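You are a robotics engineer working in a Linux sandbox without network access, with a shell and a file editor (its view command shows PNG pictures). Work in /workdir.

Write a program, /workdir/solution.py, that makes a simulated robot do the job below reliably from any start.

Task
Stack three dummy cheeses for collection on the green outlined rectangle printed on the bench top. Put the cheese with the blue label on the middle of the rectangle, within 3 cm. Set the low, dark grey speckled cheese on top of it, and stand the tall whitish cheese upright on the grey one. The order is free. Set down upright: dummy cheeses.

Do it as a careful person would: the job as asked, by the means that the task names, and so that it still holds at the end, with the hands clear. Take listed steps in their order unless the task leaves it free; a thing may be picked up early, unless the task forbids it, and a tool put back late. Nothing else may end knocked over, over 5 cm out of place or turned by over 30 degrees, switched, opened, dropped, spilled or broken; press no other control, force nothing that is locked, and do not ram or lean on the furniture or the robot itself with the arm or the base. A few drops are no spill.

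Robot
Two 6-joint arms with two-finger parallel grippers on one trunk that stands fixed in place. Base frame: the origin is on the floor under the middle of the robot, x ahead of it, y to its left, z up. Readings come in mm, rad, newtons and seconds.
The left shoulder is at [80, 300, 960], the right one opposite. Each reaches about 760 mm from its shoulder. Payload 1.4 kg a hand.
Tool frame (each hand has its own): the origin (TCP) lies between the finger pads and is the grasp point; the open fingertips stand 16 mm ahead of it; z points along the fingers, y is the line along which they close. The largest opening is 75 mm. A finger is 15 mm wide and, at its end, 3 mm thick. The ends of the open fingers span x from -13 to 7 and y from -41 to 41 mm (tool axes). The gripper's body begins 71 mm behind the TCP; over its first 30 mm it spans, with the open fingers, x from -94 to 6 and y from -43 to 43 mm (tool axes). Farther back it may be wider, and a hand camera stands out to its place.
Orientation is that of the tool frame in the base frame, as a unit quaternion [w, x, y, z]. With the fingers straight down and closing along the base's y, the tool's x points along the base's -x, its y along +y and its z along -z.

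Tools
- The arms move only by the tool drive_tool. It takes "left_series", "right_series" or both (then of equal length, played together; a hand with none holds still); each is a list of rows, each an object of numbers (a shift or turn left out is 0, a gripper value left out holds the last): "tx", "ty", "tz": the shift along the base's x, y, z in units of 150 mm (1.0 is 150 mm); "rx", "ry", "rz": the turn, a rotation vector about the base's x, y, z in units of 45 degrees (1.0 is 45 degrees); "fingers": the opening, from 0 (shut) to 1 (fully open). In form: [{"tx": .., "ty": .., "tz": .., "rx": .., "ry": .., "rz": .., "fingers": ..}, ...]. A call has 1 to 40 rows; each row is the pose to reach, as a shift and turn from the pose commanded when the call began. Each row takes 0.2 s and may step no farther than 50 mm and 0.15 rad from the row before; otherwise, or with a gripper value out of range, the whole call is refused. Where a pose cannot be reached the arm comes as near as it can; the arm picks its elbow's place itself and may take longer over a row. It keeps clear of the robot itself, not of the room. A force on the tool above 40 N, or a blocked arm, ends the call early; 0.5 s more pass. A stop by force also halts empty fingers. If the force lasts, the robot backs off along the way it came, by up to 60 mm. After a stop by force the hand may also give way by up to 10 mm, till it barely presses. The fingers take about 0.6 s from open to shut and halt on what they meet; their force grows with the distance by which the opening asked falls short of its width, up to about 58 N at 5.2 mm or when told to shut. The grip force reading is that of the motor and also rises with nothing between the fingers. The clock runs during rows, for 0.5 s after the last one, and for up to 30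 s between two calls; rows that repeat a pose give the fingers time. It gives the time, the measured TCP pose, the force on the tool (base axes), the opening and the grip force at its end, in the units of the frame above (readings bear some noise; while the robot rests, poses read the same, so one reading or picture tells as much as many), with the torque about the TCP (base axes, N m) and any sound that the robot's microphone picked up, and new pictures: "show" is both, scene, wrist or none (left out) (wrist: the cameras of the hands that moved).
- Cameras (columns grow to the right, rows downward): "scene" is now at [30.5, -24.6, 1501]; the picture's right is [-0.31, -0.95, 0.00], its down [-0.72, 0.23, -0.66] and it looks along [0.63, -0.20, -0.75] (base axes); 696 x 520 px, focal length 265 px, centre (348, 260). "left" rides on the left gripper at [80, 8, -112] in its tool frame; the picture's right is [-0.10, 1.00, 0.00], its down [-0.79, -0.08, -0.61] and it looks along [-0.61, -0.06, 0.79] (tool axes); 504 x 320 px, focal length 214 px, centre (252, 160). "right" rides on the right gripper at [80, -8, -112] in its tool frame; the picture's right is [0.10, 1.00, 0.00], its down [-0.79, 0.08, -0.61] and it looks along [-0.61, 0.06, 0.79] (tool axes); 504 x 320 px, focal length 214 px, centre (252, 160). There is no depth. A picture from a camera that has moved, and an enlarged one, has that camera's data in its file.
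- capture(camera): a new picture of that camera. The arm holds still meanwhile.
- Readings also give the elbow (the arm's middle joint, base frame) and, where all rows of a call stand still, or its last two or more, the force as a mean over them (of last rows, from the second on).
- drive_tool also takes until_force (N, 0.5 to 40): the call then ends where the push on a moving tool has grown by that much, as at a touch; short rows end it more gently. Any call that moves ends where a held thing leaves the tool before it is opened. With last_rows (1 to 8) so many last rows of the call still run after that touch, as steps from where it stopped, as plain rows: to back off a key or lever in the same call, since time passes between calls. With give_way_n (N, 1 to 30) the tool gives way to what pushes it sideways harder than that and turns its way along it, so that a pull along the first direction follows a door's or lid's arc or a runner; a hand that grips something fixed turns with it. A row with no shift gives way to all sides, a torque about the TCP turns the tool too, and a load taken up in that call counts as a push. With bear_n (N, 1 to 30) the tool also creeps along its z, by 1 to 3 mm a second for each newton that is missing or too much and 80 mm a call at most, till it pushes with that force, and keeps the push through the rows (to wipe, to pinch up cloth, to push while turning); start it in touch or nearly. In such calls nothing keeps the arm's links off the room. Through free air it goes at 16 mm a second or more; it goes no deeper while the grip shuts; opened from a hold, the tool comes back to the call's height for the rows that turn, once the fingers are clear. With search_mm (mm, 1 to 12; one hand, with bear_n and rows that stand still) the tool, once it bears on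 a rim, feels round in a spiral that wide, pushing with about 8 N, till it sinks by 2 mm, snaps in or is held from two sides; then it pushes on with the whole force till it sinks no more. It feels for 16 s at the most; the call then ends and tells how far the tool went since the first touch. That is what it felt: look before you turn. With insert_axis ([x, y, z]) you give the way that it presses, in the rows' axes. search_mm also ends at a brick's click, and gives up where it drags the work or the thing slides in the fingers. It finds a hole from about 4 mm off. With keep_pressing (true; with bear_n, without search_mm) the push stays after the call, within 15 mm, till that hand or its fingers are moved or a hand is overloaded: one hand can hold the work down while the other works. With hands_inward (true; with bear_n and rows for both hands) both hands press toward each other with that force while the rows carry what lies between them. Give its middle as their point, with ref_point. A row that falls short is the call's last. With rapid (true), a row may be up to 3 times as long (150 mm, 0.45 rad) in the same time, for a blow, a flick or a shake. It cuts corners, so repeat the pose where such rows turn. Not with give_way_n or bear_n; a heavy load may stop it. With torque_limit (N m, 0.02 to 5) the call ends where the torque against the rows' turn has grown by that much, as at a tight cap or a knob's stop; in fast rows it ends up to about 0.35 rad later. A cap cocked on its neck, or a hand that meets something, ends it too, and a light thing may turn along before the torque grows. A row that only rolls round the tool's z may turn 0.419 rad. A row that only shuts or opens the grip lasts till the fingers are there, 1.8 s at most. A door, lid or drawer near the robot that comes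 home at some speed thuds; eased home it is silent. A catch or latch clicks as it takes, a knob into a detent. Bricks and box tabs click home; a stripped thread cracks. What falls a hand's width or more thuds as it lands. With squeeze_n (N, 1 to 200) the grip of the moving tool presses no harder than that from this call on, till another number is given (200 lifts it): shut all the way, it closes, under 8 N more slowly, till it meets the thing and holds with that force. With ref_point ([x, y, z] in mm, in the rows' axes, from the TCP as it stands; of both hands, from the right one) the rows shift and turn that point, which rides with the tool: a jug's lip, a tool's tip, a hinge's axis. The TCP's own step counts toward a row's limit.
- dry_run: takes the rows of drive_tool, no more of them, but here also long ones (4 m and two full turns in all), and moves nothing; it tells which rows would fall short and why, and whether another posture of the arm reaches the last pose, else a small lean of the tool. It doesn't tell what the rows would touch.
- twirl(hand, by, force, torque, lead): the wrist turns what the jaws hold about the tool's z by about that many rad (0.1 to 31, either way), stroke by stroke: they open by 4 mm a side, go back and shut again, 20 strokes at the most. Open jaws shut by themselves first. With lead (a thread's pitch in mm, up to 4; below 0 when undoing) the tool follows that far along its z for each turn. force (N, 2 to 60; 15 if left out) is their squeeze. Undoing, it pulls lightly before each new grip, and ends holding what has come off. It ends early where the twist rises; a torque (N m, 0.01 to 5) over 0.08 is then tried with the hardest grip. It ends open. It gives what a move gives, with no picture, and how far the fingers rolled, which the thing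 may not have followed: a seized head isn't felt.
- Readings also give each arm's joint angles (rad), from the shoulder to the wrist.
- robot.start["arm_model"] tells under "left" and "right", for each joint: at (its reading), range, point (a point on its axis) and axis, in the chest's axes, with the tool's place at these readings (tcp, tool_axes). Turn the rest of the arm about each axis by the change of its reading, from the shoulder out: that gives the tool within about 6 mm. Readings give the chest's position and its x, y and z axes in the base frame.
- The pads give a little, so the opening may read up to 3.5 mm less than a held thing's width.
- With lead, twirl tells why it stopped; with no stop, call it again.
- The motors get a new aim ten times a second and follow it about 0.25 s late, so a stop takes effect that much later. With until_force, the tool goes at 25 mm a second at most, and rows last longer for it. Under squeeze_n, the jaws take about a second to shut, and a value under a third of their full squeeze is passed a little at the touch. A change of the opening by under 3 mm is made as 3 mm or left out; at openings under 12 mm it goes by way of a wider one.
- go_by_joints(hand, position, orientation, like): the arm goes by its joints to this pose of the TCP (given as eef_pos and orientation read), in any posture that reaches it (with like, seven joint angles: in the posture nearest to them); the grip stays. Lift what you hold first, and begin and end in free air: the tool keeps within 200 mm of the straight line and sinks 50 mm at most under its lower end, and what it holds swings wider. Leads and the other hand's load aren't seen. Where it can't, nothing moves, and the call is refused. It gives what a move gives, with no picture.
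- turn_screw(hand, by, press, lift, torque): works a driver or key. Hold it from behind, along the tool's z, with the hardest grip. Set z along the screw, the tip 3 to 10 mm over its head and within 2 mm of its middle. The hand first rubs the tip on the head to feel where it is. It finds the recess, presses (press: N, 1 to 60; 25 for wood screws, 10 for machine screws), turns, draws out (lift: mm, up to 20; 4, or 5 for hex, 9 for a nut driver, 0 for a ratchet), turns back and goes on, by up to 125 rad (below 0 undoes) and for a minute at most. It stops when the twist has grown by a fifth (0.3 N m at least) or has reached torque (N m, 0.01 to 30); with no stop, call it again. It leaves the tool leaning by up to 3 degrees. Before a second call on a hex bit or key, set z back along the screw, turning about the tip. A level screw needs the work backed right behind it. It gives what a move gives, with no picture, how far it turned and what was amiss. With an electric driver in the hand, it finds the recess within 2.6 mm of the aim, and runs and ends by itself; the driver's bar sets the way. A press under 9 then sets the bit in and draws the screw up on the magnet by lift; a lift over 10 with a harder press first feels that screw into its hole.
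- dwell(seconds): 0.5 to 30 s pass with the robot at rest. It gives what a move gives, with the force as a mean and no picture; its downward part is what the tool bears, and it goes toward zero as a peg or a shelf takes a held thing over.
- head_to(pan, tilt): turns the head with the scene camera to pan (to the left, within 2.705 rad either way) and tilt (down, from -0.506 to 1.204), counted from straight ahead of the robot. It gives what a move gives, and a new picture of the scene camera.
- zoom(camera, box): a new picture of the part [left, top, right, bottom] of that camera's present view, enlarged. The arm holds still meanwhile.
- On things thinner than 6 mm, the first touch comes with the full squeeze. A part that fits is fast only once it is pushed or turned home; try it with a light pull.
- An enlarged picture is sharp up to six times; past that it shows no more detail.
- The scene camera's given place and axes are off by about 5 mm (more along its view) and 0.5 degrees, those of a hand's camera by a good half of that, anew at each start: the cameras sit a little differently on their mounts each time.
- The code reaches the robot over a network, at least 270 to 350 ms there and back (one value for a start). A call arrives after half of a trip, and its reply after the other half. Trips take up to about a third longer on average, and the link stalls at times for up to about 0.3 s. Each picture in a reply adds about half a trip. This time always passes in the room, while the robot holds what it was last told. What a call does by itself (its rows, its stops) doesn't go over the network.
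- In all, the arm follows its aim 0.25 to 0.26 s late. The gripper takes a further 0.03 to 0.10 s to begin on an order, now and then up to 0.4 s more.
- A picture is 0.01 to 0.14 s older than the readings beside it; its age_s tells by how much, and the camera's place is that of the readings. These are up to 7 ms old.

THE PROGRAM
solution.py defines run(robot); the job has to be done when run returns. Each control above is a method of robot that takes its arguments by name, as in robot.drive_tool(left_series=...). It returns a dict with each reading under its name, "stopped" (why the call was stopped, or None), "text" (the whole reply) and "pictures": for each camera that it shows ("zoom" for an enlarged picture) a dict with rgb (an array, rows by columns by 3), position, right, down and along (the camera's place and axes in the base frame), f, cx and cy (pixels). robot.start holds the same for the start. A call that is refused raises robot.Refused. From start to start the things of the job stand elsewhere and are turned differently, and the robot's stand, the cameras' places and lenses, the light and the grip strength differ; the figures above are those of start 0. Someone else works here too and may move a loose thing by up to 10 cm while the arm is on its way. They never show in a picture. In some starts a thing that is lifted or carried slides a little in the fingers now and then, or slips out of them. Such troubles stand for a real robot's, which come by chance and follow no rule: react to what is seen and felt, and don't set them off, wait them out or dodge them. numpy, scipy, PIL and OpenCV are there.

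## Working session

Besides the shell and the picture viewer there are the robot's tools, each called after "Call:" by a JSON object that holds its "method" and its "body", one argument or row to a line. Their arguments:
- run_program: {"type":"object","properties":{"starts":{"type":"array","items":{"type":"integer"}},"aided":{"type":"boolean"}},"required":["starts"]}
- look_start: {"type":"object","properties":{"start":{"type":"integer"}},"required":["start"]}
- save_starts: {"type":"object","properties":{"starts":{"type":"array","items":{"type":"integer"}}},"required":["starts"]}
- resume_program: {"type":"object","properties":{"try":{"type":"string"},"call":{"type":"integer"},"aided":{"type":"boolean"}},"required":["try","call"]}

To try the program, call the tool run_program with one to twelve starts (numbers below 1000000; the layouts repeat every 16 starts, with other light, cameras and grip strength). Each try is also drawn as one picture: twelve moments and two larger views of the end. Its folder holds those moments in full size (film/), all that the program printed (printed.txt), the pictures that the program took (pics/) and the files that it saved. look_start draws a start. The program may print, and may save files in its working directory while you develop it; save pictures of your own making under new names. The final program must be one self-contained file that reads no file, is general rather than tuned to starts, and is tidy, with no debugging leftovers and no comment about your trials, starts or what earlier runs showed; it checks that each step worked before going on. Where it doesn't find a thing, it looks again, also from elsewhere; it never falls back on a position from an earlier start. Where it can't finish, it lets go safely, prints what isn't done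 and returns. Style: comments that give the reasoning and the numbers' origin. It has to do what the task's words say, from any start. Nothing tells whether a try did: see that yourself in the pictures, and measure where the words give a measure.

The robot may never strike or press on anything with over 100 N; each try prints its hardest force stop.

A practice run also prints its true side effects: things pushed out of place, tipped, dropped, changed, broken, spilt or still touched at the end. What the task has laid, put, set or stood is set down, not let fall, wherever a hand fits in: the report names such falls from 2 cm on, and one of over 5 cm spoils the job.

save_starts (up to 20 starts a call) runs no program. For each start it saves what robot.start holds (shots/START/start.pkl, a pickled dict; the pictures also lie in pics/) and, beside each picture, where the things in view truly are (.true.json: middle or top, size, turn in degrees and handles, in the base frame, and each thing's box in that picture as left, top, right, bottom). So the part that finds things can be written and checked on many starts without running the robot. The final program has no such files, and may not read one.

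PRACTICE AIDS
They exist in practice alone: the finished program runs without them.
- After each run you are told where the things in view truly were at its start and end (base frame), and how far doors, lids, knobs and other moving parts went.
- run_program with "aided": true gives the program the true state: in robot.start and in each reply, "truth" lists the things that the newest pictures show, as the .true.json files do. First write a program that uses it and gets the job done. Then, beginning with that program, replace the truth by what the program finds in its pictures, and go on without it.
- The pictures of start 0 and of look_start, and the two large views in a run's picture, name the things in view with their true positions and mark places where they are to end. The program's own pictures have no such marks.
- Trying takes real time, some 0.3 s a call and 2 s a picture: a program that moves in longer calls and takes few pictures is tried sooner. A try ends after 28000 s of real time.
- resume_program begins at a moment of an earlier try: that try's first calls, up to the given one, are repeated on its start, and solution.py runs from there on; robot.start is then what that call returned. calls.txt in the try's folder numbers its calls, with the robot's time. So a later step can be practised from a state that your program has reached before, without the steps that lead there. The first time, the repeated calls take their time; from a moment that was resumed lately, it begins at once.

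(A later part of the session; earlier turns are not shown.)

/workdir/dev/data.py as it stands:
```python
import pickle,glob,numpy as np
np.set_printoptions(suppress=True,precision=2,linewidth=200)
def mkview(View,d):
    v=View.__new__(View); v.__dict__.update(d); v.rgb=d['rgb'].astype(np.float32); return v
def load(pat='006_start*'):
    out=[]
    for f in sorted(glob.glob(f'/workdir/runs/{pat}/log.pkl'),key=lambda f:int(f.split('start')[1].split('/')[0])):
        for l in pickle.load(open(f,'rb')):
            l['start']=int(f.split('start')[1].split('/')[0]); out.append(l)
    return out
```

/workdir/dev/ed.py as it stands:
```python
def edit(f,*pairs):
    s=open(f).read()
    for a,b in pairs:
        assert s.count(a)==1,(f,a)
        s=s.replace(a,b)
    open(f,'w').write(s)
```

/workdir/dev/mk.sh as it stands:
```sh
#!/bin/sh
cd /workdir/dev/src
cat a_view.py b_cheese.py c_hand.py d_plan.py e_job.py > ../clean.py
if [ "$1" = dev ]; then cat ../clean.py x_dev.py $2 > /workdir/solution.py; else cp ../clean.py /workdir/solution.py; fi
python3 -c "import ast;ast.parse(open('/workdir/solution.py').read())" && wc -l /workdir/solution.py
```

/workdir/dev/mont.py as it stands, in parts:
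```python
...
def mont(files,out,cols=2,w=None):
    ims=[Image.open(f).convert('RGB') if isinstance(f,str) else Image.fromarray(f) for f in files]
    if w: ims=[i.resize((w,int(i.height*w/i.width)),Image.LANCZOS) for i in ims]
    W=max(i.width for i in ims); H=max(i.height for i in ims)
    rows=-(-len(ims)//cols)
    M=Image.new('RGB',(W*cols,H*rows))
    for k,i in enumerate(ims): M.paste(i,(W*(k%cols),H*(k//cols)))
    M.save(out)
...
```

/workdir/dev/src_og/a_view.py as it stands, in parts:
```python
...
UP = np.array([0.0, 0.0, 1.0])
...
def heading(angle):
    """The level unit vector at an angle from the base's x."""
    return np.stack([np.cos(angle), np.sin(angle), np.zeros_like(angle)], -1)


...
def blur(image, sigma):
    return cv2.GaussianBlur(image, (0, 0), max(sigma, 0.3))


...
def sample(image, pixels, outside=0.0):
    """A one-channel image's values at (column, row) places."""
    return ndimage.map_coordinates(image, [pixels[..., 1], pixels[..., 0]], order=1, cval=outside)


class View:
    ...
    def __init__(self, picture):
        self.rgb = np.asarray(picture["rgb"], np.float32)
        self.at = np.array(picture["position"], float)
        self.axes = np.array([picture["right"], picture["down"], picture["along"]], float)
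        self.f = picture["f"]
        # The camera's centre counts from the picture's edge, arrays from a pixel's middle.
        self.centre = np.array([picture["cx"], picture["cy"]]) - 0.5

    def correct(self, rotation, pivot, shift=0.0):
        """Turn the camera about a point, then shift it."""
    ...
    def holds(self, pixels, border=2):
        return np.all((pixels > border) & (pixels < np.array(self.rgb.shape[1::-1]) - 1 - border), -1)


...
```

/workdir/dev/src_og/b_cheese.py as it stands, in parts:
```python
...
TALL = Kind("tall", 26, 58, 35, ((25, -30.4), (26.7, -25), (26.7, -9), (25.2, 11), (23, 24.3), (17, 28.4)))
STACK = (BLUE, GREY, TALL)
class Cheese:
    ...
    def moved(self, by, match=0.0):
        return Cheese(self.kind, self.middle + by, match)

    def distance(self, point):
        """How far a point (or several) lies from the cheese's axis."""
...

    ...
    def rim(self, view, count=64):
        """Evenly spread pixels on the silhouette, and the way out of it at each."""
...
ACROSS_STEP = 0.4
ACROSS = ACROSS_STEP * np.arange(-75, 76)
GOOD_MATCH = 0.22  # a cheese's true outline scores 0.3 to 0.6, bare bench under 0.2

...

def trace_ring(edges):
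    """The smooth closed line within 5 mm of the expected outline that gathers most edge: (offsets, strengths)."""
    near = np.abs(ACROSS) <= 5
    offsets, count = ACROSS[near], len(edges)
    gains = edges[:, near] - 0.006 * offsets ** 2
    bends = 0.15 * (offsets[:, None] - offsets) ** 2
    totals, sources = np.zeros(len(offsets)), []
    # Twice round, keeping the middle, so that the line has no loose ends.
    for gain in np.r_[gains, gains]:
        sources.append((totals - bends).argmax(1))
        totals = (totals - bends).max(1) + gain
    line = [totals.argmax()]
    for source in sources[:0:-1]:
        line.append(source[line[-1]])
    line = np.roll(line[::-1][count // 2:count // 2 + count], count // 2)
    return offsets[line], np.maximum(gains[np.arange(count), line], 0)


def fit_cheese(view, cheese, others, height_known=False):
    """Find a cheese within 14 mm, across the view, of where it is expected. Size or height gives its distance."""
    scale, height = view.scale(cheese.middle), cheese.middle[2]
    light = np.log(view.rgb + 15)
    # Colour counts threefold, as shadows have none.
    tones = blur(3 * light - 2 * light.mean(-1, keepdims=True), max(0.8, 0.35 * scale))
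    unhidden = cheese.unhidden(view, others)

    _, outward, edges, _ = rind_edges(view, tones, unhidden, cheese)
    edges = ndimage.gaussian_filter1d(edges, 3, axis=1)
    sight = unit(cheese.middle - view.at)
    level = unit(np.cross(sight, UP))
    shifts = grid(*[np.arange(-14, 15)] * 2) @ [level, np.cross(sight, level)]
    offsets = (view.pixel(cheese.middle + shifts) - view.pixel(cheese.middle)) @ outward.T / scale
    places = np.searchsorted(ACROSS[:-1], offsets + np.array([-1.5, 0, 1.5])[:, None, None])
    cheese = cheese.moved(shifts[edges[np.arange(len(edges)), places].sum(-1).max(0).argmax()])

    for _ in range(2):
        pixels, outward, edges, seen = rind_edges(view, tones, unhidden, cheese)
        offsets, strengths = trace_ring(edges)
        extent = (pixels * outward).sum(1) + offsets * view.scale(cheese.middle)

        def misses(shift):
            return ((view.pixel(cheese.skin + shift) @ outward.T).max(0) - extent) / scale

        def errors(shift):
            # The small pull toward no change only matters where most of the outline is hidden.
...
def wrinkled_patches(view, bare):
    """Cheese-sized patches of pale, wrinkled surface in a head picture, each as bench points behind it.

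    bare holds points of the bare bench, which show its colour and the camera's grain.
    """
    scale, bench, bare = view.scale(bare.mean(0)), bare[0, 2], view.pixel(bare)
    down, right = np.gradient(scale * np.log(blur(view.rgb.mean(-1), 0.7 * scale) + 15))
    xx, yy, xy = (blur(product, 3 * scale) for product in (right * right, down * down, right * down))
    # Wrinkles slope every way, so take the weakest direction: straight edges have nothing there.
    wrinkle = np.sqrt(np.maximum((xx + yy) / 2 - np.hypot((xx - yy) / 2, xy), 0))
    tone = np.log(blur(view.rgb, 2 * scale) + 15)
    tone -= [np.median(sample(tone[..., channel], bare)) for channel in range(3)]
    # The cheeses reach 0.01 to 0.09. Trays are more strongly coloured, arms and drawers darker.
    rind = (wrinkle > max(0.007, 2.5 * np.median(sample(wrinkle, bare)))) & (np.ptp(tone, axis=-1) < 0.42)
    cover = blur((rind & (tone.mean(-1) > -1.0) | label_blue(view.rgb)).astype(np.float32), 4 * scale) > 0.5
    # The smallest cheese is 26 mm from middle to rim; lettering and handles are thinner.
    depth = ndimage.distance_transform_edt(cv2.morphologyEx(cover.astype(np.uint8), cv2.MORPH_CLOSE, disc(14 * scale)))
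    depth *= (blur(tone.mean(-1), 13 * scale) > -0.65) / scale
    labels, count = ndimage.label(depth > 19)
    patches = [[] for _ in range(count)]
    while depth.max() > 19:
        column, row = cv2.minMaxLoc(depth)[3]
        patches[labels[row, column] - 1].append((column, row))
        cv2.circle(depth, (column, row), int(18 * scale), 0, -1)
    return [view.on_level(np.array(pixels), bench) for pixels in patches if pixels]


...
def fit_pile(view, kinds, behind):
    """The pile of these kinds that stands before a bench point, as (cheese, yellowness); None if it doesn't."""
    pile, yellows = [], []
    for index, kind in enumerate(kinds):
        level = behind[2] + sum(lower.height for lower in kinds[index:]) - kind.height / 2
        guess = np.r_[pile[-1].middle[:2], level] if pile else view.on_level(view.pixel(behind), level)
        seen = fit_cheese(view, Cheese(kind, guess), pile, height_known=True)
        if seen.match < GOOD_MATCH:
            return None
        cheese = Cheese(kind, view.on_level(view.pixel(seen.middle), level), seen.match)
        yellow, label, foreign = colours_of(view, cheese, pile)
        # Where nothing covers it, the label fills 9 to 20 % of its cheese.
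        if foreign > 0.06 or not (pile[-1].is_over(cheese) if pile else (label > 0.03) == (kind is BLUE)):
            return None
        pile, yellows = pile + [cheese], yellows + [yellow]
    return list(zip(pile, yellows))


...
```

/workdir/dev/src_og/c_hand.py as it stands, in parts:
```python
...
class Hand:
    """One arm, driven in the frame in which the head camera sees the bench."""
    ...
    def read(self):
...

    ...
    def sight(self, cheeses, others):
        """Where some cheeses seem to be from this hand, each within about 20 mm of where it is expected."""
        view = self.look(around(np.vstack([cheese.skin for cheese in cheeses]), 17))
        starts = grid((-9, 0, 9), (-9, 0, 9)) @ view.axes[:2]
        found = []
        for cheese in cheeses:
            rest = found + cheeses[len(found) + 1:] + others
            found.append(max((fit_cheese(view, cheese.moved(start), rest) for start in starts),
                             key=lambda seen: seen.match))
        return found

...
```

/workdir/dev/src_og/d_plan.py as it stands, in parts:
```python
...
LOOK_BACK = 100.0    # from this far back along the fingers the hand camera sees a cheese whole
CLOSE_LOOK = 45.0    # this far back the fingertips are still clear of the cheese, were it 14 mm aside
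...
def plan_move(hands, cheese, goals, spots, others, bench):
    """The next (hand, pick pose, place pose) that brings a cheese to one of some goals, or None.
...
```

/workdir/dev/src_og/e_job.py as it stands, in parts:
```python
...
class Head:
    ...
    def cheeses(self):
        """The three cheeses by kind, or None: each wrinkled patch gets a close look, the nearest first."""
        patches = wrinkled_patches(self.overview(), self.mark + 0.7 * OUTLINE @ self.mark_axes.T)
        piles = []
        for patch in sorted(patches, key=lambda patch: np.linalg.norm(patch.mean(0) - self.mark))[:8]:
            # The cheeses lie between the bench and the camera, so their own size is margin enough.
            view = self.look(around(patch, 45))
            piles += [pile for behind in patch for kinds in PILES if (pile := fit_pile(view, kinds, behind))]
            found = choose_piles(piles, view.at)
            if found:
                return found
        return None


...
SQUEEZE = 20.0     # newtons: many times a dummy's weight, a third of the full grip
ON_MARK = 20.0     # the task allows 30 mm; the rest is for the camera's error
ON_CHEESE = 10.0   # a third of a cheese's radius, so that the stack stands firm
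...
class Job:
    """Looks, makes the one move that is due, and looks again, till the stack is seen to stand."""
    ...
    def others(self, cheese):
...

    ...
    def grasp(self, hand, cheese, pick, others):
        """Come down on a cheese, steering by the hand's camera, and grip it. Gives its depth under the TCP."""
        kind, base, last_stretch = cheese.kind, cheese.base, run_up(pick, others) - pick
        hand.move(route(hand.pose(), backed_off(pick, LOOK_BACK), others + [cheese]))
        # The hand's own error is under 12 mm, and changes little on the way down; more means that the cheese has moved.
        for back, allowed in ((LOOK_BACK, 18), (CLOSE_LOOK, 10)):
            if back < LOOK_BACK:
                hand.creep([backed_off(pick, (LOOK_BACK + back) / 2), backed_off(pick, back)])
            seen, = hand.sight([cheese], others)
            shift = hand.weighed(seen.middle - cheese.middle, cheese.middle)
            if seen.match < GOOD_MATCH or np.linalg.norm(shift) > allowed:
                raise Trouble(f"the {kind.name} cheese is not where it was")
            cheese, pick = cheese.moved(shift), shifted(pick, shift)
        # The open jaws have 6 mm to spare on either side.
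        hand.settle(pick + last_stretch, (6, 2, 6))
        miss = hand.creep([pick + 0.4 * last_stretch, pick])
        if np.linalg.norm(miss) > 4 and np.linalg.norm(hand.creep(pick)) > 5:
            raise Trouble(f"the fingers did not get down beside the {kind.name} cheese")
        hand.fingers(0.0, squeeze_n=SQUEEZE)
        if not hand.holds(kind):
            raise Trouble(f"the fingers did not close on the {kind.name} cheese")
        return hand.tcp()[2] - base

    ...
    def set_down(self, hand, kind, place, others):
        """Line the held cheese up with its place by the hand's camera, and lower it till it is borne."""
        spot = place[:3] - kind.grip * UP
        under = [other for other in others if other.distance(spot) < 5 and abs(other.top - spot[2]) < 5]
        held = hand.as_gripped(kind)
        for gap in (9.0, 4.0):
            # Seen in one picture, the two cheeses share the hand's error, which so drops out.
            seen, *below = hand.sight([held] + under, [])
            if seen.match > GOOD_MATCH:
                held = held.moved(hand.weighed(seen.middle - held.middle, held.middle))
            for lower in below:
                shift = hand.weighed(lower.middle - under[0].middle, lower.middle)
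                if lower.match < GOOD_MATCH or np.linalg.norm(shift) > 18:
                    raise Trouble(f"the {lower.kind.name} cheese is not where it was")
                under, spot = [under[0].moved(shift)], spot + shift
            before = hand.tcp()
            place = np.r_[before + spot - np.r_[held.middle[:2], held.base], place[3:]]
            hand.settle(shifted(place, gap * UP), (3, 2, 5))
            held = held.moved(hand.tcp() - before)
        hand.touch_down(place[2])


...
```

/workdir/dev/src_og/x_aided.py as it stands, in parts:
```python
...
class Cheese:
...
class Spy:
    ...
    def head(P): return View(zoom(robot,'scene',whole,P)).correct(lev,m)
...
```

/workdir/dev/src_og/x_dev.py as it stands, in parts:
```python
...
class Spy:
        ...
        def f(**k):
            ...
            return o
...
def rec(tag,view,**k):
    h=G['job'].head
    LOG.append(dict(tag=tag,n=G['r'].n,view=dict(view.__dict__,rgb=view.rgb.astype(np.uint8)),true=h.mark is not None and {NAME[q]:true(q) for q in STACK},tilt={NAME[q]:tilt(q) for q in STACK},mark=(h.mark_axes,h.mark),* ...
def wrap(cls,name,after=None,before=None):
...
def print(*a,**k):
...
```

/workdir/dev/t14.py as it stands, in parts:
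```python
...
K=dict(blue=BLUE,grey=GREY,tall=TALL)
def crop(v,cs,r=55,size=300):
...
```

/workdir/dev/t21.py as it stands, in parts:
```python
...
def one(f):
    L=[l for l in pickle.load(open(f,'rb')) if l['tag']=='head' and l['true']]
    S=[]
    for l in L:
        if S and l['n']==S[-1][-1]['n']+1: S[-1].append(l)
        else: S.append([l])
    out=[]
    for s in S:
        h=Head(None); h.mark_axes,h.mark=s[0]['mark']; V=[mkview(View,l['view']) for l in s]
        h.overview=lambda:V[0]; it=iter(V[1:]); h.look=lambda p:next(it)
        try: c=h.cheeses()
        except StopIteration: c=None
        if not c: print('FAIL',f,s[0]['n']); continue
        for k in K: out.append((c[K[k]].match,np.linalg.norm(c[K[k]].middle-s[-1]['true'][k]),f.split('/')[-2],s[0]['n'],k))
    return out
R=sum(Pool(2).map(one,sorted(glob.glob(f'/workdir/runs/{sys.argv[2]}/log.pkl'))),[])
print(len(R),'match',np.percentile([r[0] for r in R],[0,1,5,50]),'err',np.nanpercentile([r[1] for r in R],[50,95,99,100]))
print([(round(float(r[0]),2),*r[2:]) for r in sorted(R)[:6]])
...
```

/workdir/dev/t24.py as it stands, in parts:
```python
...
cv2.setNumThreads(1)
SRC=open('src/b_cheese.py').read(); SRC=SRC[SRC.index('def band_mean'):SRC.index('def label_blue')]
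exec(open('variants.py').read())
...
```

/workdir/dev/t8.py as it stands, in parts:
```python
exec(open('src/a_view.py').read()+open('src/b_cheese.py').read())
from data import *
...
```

```bash
cd /workdir/dev; python3 - <<'E'
from ed import edit
s=open('src/b_cheese.py').read()
a=s.index('def band_mean'); b=s.index('def trace_ring')
s=s[:a]+'''def wrinkles_in(light, scale, width):
    """How fast the log of the light changes, per mm, in the direction in which it changes least within a width.

    Wrinkles slope every way, whereas straight lines and edges give nothing.
    """
    down, right = np.gradient(scale * light)
    xx, yy, xy = (blur(product, width * scale) for product in (right * right, down * down, right * down))
    return np.sqrt(np.maximum((xx + yy) / 2 - np.hypot((xx - yy) / 2, xy), 0))


def band_mean(values, start, end, lines=1):
    """For each place on those lines, the mean of some values from start to end mm farther out, over so many lines."""
    size = (lines, round((end - start) / ACROSS_STEP) + 1)
    return np.roll(ndimage.uniform_filter(values, size, mode="wrap"), -round((start + end) / 2 / ACROSS_STEP), 1)


def rind_edges(view, unhidden, cheese):
    """How much each place across an outline looks like the rind's end: an edge, wrinkled inside, plain outside.

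    That holds in any light, whereas a cheese may look darker or paler than the bench.
    """
    scale = view.scale(cheese.middle)
    if view.layers is None:
        light = blur(np.log(view.rgb + 15), max(0.8, 0.35 * scale))
        grey = light.mean(-1)
        # Colour counts threefold, as shadows have none.
        view.layers = np.dstack([3 * light - 2 * grey[..., None], wrinkles_in(grey, scale, 1)]).astype(np.float32)
    pixels, outward = cheese.rim(view)
    lines = pixels[:, None] + scale * ACROSS[:, None] * outward[:, None]
    aside = 0.8 * scale * outward[:, None, ::-1] * [1, -1]
    strip = np.mean([cv2.remap(view.layers, (lines + side * aside).astype(np.float32), None, cv2.INTER_LINEAR,
                               borderMode=cv2.BORDER_REPLICATE) for side in (-1, 0, 1)], 0)
    hue, wrinkles = strip[..., 0] - strip[..., 1], strip[..., 3]
    slope = np.sqrt((np.gradient(strip[..., :3], ACROSS_STEP, axis=1) ** 2).mean(-1))
    # The hue varies by under 0.25 on a rind; the green lines and the trays are off by over 0.5.
    rind_hued = np.clip(2 - np.abs(hue - np.median(hue[:, ACROSS < -14])) / 0.25, 0, 1)
    # The smoothest parts of a rind have about 0.4 of its usual wrinkles; the cameras' grain gives 0.004.
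    wrinkled = 2 * band_mean(wrinkles, -2.4, -2.4, 3) / max(0.4 * np.median(wrinkles[:, ACROSS < -5]), 0.007) - 1
    inside = np.clip(wrinkled, 0, 1) * band_mean(rind_hued, -0.8, -0.8)
    outside = band_mean(slope * ndimage.minimum_filter1d(rind_hued, 7, axis=1), 1.6, 4.0)
    peak = slope / (ndimage.maximum_filter1d(slope, 7, axis=1) + 1e-6)
    # True edges change the light by over 3 % a millimetre.
    edges = peak * inside * np.maximum(slope - outside, 0) / (slope + outside + 0.03)
    seen = view.holds(pixels, 4 * scale) & (sample(unhidden, pixels) > 0)
    return pixels, outward, edges * seen[:, None], seen


'''+s[b:]
open('src/b_cheese.py','w').write(s)
edit('src/b_cheese.py',('''    light = np.log(view.rgb + 15)
    # Colour counts threefold, as shadows have none.
    tones = blur(3 * light - 2 * light.mean(-1, keepdims=True), max(0.8, 0.35 * scale))
''',''),('_ = rind_edges(view, tones,','_ = rind_edges(view,'),('seen = rind_edges(view, tones,','seen = rind_edges(view,'),
('''    down, right = np.gradient(scale * np.log(blur(view.rgb.mean(-1), 0.7 * scale) + 15))
    xx, yy, xy = (blur(product, 3 * scale) for product in (right * right, down * down, right * down))
    # Wrinkles slope every way, so take the weakest direction: straight edges have nothing there.
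    wrinkle = np.sqrt(np.maximum((xx + yy) / 2 - np.hypot((xx - yy) / 2, xy), 0))
''','''    wrinkle = wrinkles_in(np.log(blur(view.rgb.mean(-1), 0.7 * scale) + 15), scale, 3)
'''))
edit('src/a_view.py',('''        self.centre = np.array([picture["cx"], picture["cy"]]) - 0.5
''','''        self.centre = np.array([picture["cx"], picture["cy"]]) - 0.5
        self.layers = None  # what rind_edges derives from the picture, kept for its next call
'''))
edit('data.py',("v.rgb=d['rgb']","v.layers=None; v.rgb=d['rgb']"))
edit('src/x_dev.py',("dict(view.__dict__,","dict(view.__dict__,layers=None,"))
E
./mk.sh dev; cat > variants.py <<'E'
P=lambda r,f=.007:('max(0.4 * np.median(wrinkles[:, ACROSS < -5]), 0.007)',f'max({r} * np.percentile(wrinkles[:, ACROSS < -5],70), {f})')
V={'now':[],'p70':[P(.33)],'p70f':[P(.33,.011)],'hue2':[('rind_hued, -0.8, -0.8','rind_hued, -3.2, -0.8')],'wh':[('band_mean(wrinkles, -2.4','band_mean(wrinkles*rind_hued, -2.4')],'p70b':[P(.42)]}
E
export OMP_NUM_THREADS=1 OPENBLAS_NUM_THREADS=1; time python3 t24.py | grep -v '^\['
```

```text
1228 /workdir/solution.py
now | wrist [0.35 0.43 0.54] bad [0.3  0.37] margin [0.03 0.17] false [0.25 0.34 0.36] | top [0.35 0.38 0.51] dz [ 8. 14.] | low [0.29 0.38 0.55] dz [3. 3.] | bare [0.14 0.22]
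p70 | wrist [0.35 0.44 0.54] bad [0.3  0.37] margin [0.03 0.17] false [0.27 0.53 0.53] | top [0.32 0.35 0.51] dz [ 8. 13.] | low [0.29 0.38 0.55] dz [3. 3.] | bare [0.14 0.22]
p70f | wrist [0.35 0.44 0.54] bad [0.3  0.37] margin [0.03 0.17] false [0.25 0.53 0.53] | top [0.32 0.35 0.51] dz [ 8. 13.] | low [0.29 0.38 0.55] dz [3. 3.] | bare [0.11 0.2 ]
hue2 | wrist [0.29 0.36 0.55] bad [0.29 0.38] margin [-0.03  0.11] false [0.28 0.54 0.54] | top [0.35 0.38 0.51] dz [ 8. 13.] | low [0.3  0.37 0.55] dz [3. 3.] | bare [0.15 0.2 ]
wh | wrist [0.35 0.41 0.54] bad [0.28 0.37] margin [0.03 0.14] false [0.25 0.38 0.46] | top [0.35 0.38 0.51] dz [ 8. 14.] | low [0.24 0.37 0.55] dz [3. 3.] | bare [0.13 0.2 ]
p70b | wrist [0.35 0.44 0.54] bad [0.27 0.37] margin [0.06 0.21] false [0.25 0.44 0.44] | top [0.28 0.31 0.5 ] dz [ 8. 13.] | low [0.28 0.36 0.53] dz [3. 3.] | bare [0.14 0.22]
real	2m27.055s
user	3m47.009s
sys	0m11.461s
```

```bash
cd /workdir/dev; python3 - <<'E'
from ed import edit
edit('src/c_hand.py',('''            found.append(max((fit_cheese(view, cheese.moved(start), rest) for start in starts),
                             key=lambda seen: seen.match))
''','''            fits = [fit_cheese(view, cheese.moved(start), rest) for start in starts]
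            # Of two outlines that fit about as well, the nearer is the likelier.
            found.append(max(fits, key=lambda fit: fit.match - 0.005 * np.linalg.norm(fit.middle - cheese.middle)))
'''))
E
./mk.sh dev; cat > t29.py <<'E'
# replay all logged wrist sights; show the worst
exec(open('t14.py').read().split("if __name__")[0])
from multiprocessing import Pool
cv2.setNumThreads(1)
def one(f):
    out=[]
    for l in pickle.load(open(f,'rb')):
        if l['tag']!='sight': continue
        v=mkview(View,l['view']); G=[Cheese(K[k],m) for k,m in l['guess']]; O=[Cheese(K[k],m) for k,m in l['others']]
        h=Hand.__new__(Hand); h.look=lambda p:v
        for c,g,(k,_) in zip(h.sight(G,O),G,l['guess']):
            t=l['true'][k]; out.append((np.linalg.norm(g.middle-t)>24,c.match,np.linalg.norm(c.middle-t),f.split('/')[-2],l['n'],k,crop(v,[c],size=250),np.linalg.norm(c.middle-g.middle)))
    return out
R=sum(Pool(2).map(one,[f for p in sys.argv[1:] for f in sorted(glob.glob(f'/workdir/runs/{p}/log.pkl'))]),[])
A=[r for r in R if not r[0]]
print(len(A),'match',np.percentile([r[1] for r in A],[0,1,5,50]),'err',np.percentile([r[2] for r in A],[50,95,99,100]))
print('absent',[(round(float(r[1]),2),round(r[7])) for r in R if r[0]])
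W=sorted(A,key=lambda r:r[1])[:6]+sorted(A,key=lambda r:-r[2])[:6]
for r in W: print(round(r[1],2),round(r[2],1),*r[3:6])
mont([r[6] for r in W],'../pics/a.png',6)
E
export OMP_NUM_THREADS=1 OPENBLAS_NUM_THREADS=1; time python3 t29.py '00[89]*' '014*'
```

```text
1229 /workdir/solution.py
530 match [0.27 0.35 0.4  0.55] err [ 5.11  9.92 14.44 16.82]
absent [(0.13, 8), (0.06, 14), (0.08, 5), (0.11, 7), (0.43, 19), (0.07, 4), (0.13, 10), (0.12, 6), (0.25, 18), (0.16, 7), (0.26, 24), (0.19, 20), (0.25, 26), (0.23, 25)]
0.27 3.9 008_start6 36 blue
0.29 8.9 008_start2 26 blue
0.31 5.6 009_start22 28 blue
0.32 4.7 009_start16 28 blue
0.32 3.5 009_start16 37 blue
0.35 3.3 014_start17 36 grey
0.57 16.8 009_start24 153 tall
0.51 15.6 009_start24 57 grey
0.5 15.2 009_start24 93 grey
0.45 15.2 009_start24 150 tall
0.48 14.7 009_start24 68 grey
0.52 14.7 009_start24 167 tall
real	1m2.939s
user	1m52.296s
sys	0m1.242s
```

View /workdir/pics/a.png

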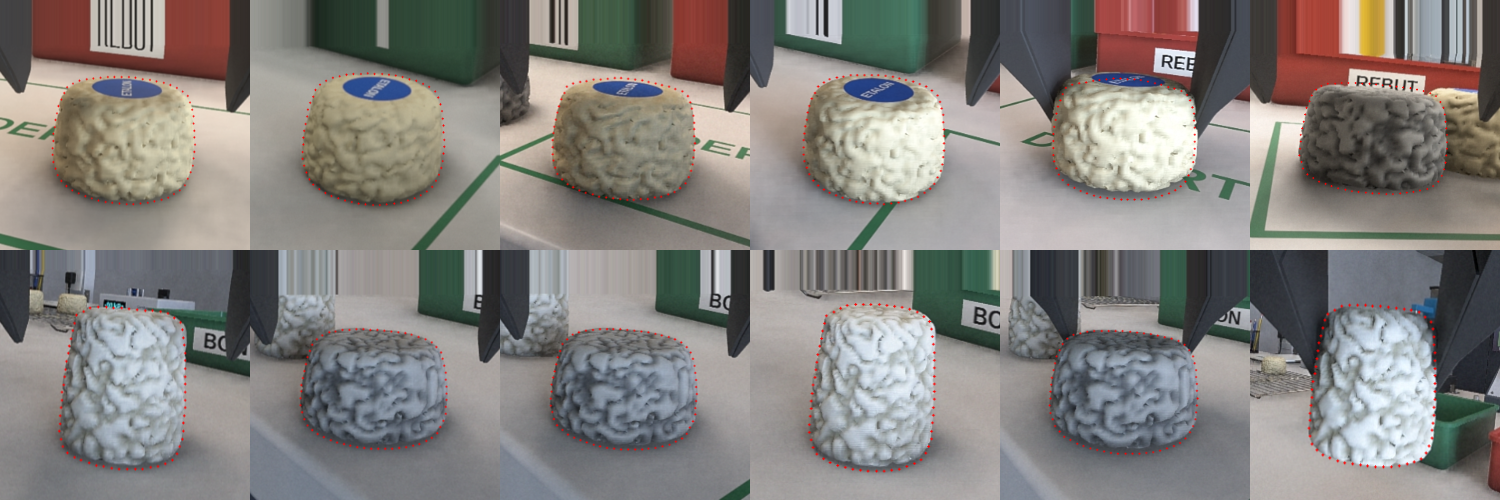

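```bash
cd /workdir/dev; grep "twist\|sight" ../runs/009_start24/notes.txt | sed 's/  */ /g; s/vs guess \[[^]]*\]//; s/vs tcp.*//' | awk 'NR<3||NR%3==0'; python3 - <<'E'
from ed import edit
edit('src/b_cheese.py',
("GOOD_MATCH = 0.22  # a cheese's true outline scores 0.3 to 0.6, bare bench under 0.2",
 "# A cheese's true outline scores 0.3 to 0.7, bare bench under 0.2, and a wrong kind's outline under 0.35.\nGOOD_MATCH, SURE_MATCH = 0.24, 0.38"),
('''        seen = fit_cheese(view, Cheese(kind, guess), pile, height_known=True)
        if seen.match < GOOD_MATCH:
''','''        seen = fit_cheese(view, Cheese(kind, guess), pile, height_known=bool(pile))
        # The top one's size gives its height to about 4 mm, which tells the storey; the storey then gives it exactly.
        if seen.match < GOOD_MATCH or abs(seen.middle[2] - level) > 17:
'''))
edit('src/e_job.py',('''        piles = []
        for patch''','''        piles, found = [], None
        for patch'''),('''            if found:
                return found
        return None
''','''            if found and all(cheese.match > SURE_MATCH for cheese in found.values()):
                break
        return found
'''))
edit('t21.py',('''        try: c=h.cheeses()
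        except StopIteration: c=None
''','''        try: c=h.cheeses()
        except StopIteration: c=LAST[1]
        T=s[-1]['true']; N={v:k for k,v in K.items()}
        for p in LAST[0]:
            d=[min(np.linalg.norm(q.middle-T[k]) for k in K if (k=='tall')==(q.kind is TALL)) for q,_ in p]
            if max(d)>8: print('  false pile',f.split('/')[-2],s[0]['n'],[(N[q.kind],round(float(q.match),2),round(e)) for (q,_),e in zip(p,d)])
'''),('def one(f):','''_cp=choose_piles; LAST=[0,0]; cv2.setNumThreads(1)
def choose_piles(p,e): LAST[:]=list(p),_cp(p,e); return LAST[1]
def one(f):'''))
E
./mk.sh dev; export OMP_NUM_THREADS=1 OPENBLAS_NUM_THREADS=1; time python3 t21.py clean.py '014*' | uniq | tail -20;  time python3 t21.py clean.py '00[89]*' | uniq | tail -30
```

```text
10 right True twist [-2.1 3.9 2.6] drift [ -1.9 -10.4 -5.2] mount [-0.5 2.2 0.2]
18 left True twist [ 1.1 -0.7 0.7] drift [-1.2 -6. 4.7] mount [-4. -2.5 2.2]
26 sight blue q0.58  vs true [2.2 0.4 1.2] 
40 sight blue q0.47  vs true [ 3.6 -2.6 2.8] 
65 sight grey q0.45  vs true [ 0.8 8.8 11.8] 
93 sight grey q0.50  vs true [ 1.7 10.7 10.7] 
107 sight blue q0.47  vs true [1.6 4.3 7.6] 
124 sight tall q0.52  vs true [-1.7 -0.5 0.4] 
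138 sight tall q0.59  vs true [ 3. -1.5 0. ] 
167 sight tall q0.53  vs true [ 0.2 7.1 12.9] 
173 sight tall q0.43  vs true [-1.7 3.7 11.5] 
1231 /workdir/solution.py
  false pile 014_start17 122 [('tall', 0.28, 282), ('blue', 0.64, 2)]
  false pile 014_start17 122 [('tall', 0.27, 282), ('grey', 0.55, 3)]
  false pile 014_start17 148 [('tall', 0.26, 195)]
  false pile 014_start17 148 [('tall', 0.25, 203)]
  false pile 014_start17 148 [('tall', 0.28, 187), ('blue', 0.64, 2)]
  false pile 014_start17 148 [('tall', 0.27, 188), ('grey', 0.56, 3)]
  false pile 014_start17 148 [('tall', 0.27, 195)]
  false pile 014_start17 166 [('tall', 0.26, 119)]
  false pile 014_start17 166 [('tall', 0.27, 113), ('blue', 0.62, 2)]
  false pile 014_start17 166 [('tall', 0.27, 113), ('grey', 0.56, 3)]
  false pile 014_start17 191 [('grey', 0.33, 128)]
  false pile 014_start17 191 [('tall', 0.29, 35), ('blue', 0.58, 1)]
  false pile 014_start17 191 [('tall', 0.25, 36), ('grey', 0.5, 3)]
  false pile 014_start17 191 [('grey', 0.35, 128)]
  false pile 014_start17 191 [('grey', 0.26, 88)]
  false pile 014_start17 191 [('tall', 0.25, 106)]
  false pile 014_start17 191 [('grey', 0.26, 88)]
24 match [0.39 0.39 0.41 0.53] err [0.91 1.61 1.76 1.81]
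[(0.39, '014_start17', 29, 'blue'), (0.41, '014_start17', 39, 'blue'), (0.45, '014_start17', 166, 'tall'), (0.46, '014_start17', 148, 'tall'), (0.47, '014_start17', 96, 'tall'), (0.49, '014_start17', 29, 'tall')]
[(1.8, '014_start17', 191, 'grey'), (1.6, '014_start17', 166, 'blue'), (1.6, '014_start17', 148, 'blue'), (1.6, '014_start17', 122, 'blue')]
  false pile 009_start24 182 [('grey', 0.29, 68), ('blue', 0.52, 82)]
  false pile 009_start24 182 [('tall', 0.3, 75)]
  false pile 009_start26 78 [('tall', 0.24, 252), ('blue', 0.39, 1)]
  false pile 009_start26 78 [('tall', 0.25, 252), ('grey', 0.38, 2)]
  false pile 009_start26 98 [('tall', 0.25, 190)]
  false pile 009_start26 98 [('tall', 0.25, 190), ('blue', 0.44, 1)]
  false pile 009_start26 98 [('tall', 0.26, 190), ('blue', 0.4, 1)]
  false pile 009_start26 98 [('tall', 0.25, 190), ('grey', 0.4, 3)]
  false pile 009_start26 127 [('tall', 0.28, 78)]
  false pile 009_start26 127 [('grey', 0.26, 69)]
  false pile 009_start26 127 [('grey', 0.38, 104)]
  false pile 009_start26 127 [('tall', 0.27, 72)]
  false pile 009_start26 127 [('tall', 0.25, 78)]
  false pile 009_start26 127 [('grey', 0.37, 104)]
  false pile 009_start26 127 [('grey', 0.33, 104)]
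  false pile 009_start26 127 [('tall', 0.34, 112)]
  false pile 009_start28 79 [('tall', 0.31, 283)]
  false pile 009_start28 79 [('tall', 0.25, 280)]
  false pile 009_start28 108 [('grey', 0.29, 83)]
  false pile 009_start28 108 [('grey', 0.34, 117)]
  false pile 009_start28 108 [('grey', 0.3, 68), ('blue', 0.47, 81)]
  false pile 009_start28 108 [('tall', 0.3, 35), ('blue', 0.5, 1)]
  false pile 009_start28 108 [('grey', 0.35, 117)]
  false pile 009_start28 108 [('tall', 0.25, 115)]
  false pile 009_start28 108 [('grey', 0.29, 68), ('blue', 0.47, 81)]
  false pile 009_start28 108 [('grey', 0.31, 83)]
  false pile 009_start28 108 [('grey', 0.29, 68), ('blue', 0.47, 81)]
387 match [0.29 0.39 0.41 0.52] err [0.75 1.6  2.19 3.26]
[(0.29, '008_start14', 132, 'blue'), (0.33, '008_start14', 102, 'blue'), (0.38, '009_start17', 187, 'blue'), (0.39, '009_start17', 356, 'blue'), (0.39, '009_start17', 330, 'blue'), (0.39, '009_start17', 385, 'blue')]
[(3.3, '009_start26', 127, 'grey'), (2.9, '009_start16', 111, 'grey'), (2.8, '008_start8', 137, 'grey'), (2.3, '009_start4', 125, 'grey')]
real	0m34.476s
user	0m33.326s
sys	0m0.243s

real	4m0.616s
user	7m4.392s
sys	0m2.326s
```

```bash
cd /workdir/dev; python3 - <<'E'
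from ed import edit
edit('src/e_job.py',('''        # The hand's own error is under 12 mm, and changes little on the way down; more means that the cheese has moved.
        for back, allowed in ((LOOK_BACK, 18), (CLOSE_LOOK, 10)):
''','''        # The hand's error changes little on the way down.
        for back, allowed in ((LOOK_BACK, HAND_ERROR), (CLOSE_LOOK, HAND_ERROR / 2)):
'''),('np.linalg.norm(shift) > 18:','np.linalg.norm(shift) > HAND_ERROR:'),
('ON_MARK = 20.0 ','HAND_ERROR = 24.0  # the most that a calibrated hand is off by; a cheese that seems farther off has moved\nON_MARK = 20.0 '))
E
cat > src/x_scramble.py <<'E'

# dev only: first put two cheeses at awkward places
_next=Job.next_move
def _scramble(j):
    G['k']=G.get('k',0)+1
    if G['k']>2: return _next(j)
    rng=np.random.default_rng(int(j.head.mark[0]*1000)+G['k'])
    ahead=max([j.head.mark_axes[:,1],-j.head.mark_axes[:,1]],key=lambda a:a[0]); left=np.cross(UP,ahead)
    for _ in range(60):
        c=j.cheeses[STACK[rng.integers(3)]]; o=j.others(c)[rng.integers(2)]
        if c.kind is G.get('kind'): continue
        p=j.head.mark+rng.choice([-46,-80,0,46])*ahead+rng.choice([70,70,30,105,140])*left if G['k']==1 else j.cheeses[G['kind']].middle+rng.uniform(64,78)*heading(rng.uniform(0,6.3))
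        p[2]=c.middle[2]; r=p-j.head.mark
        if not(-82<r@ahead<80 and r@left>-70 and all(q.distance(p)>63 for q in j.others(c))): continue
        plan=plan_move(j.hands,c,p[None],np.zeros((0,3)),j.others(c),j.bench)
        if plan: G['kind']=c.kind; return c,*plan
    return _next(j)
Job.next_move=_scramble
E
./mk.sh dev x_scramble.py
```

```text
1250 /workdir/solution.py
```

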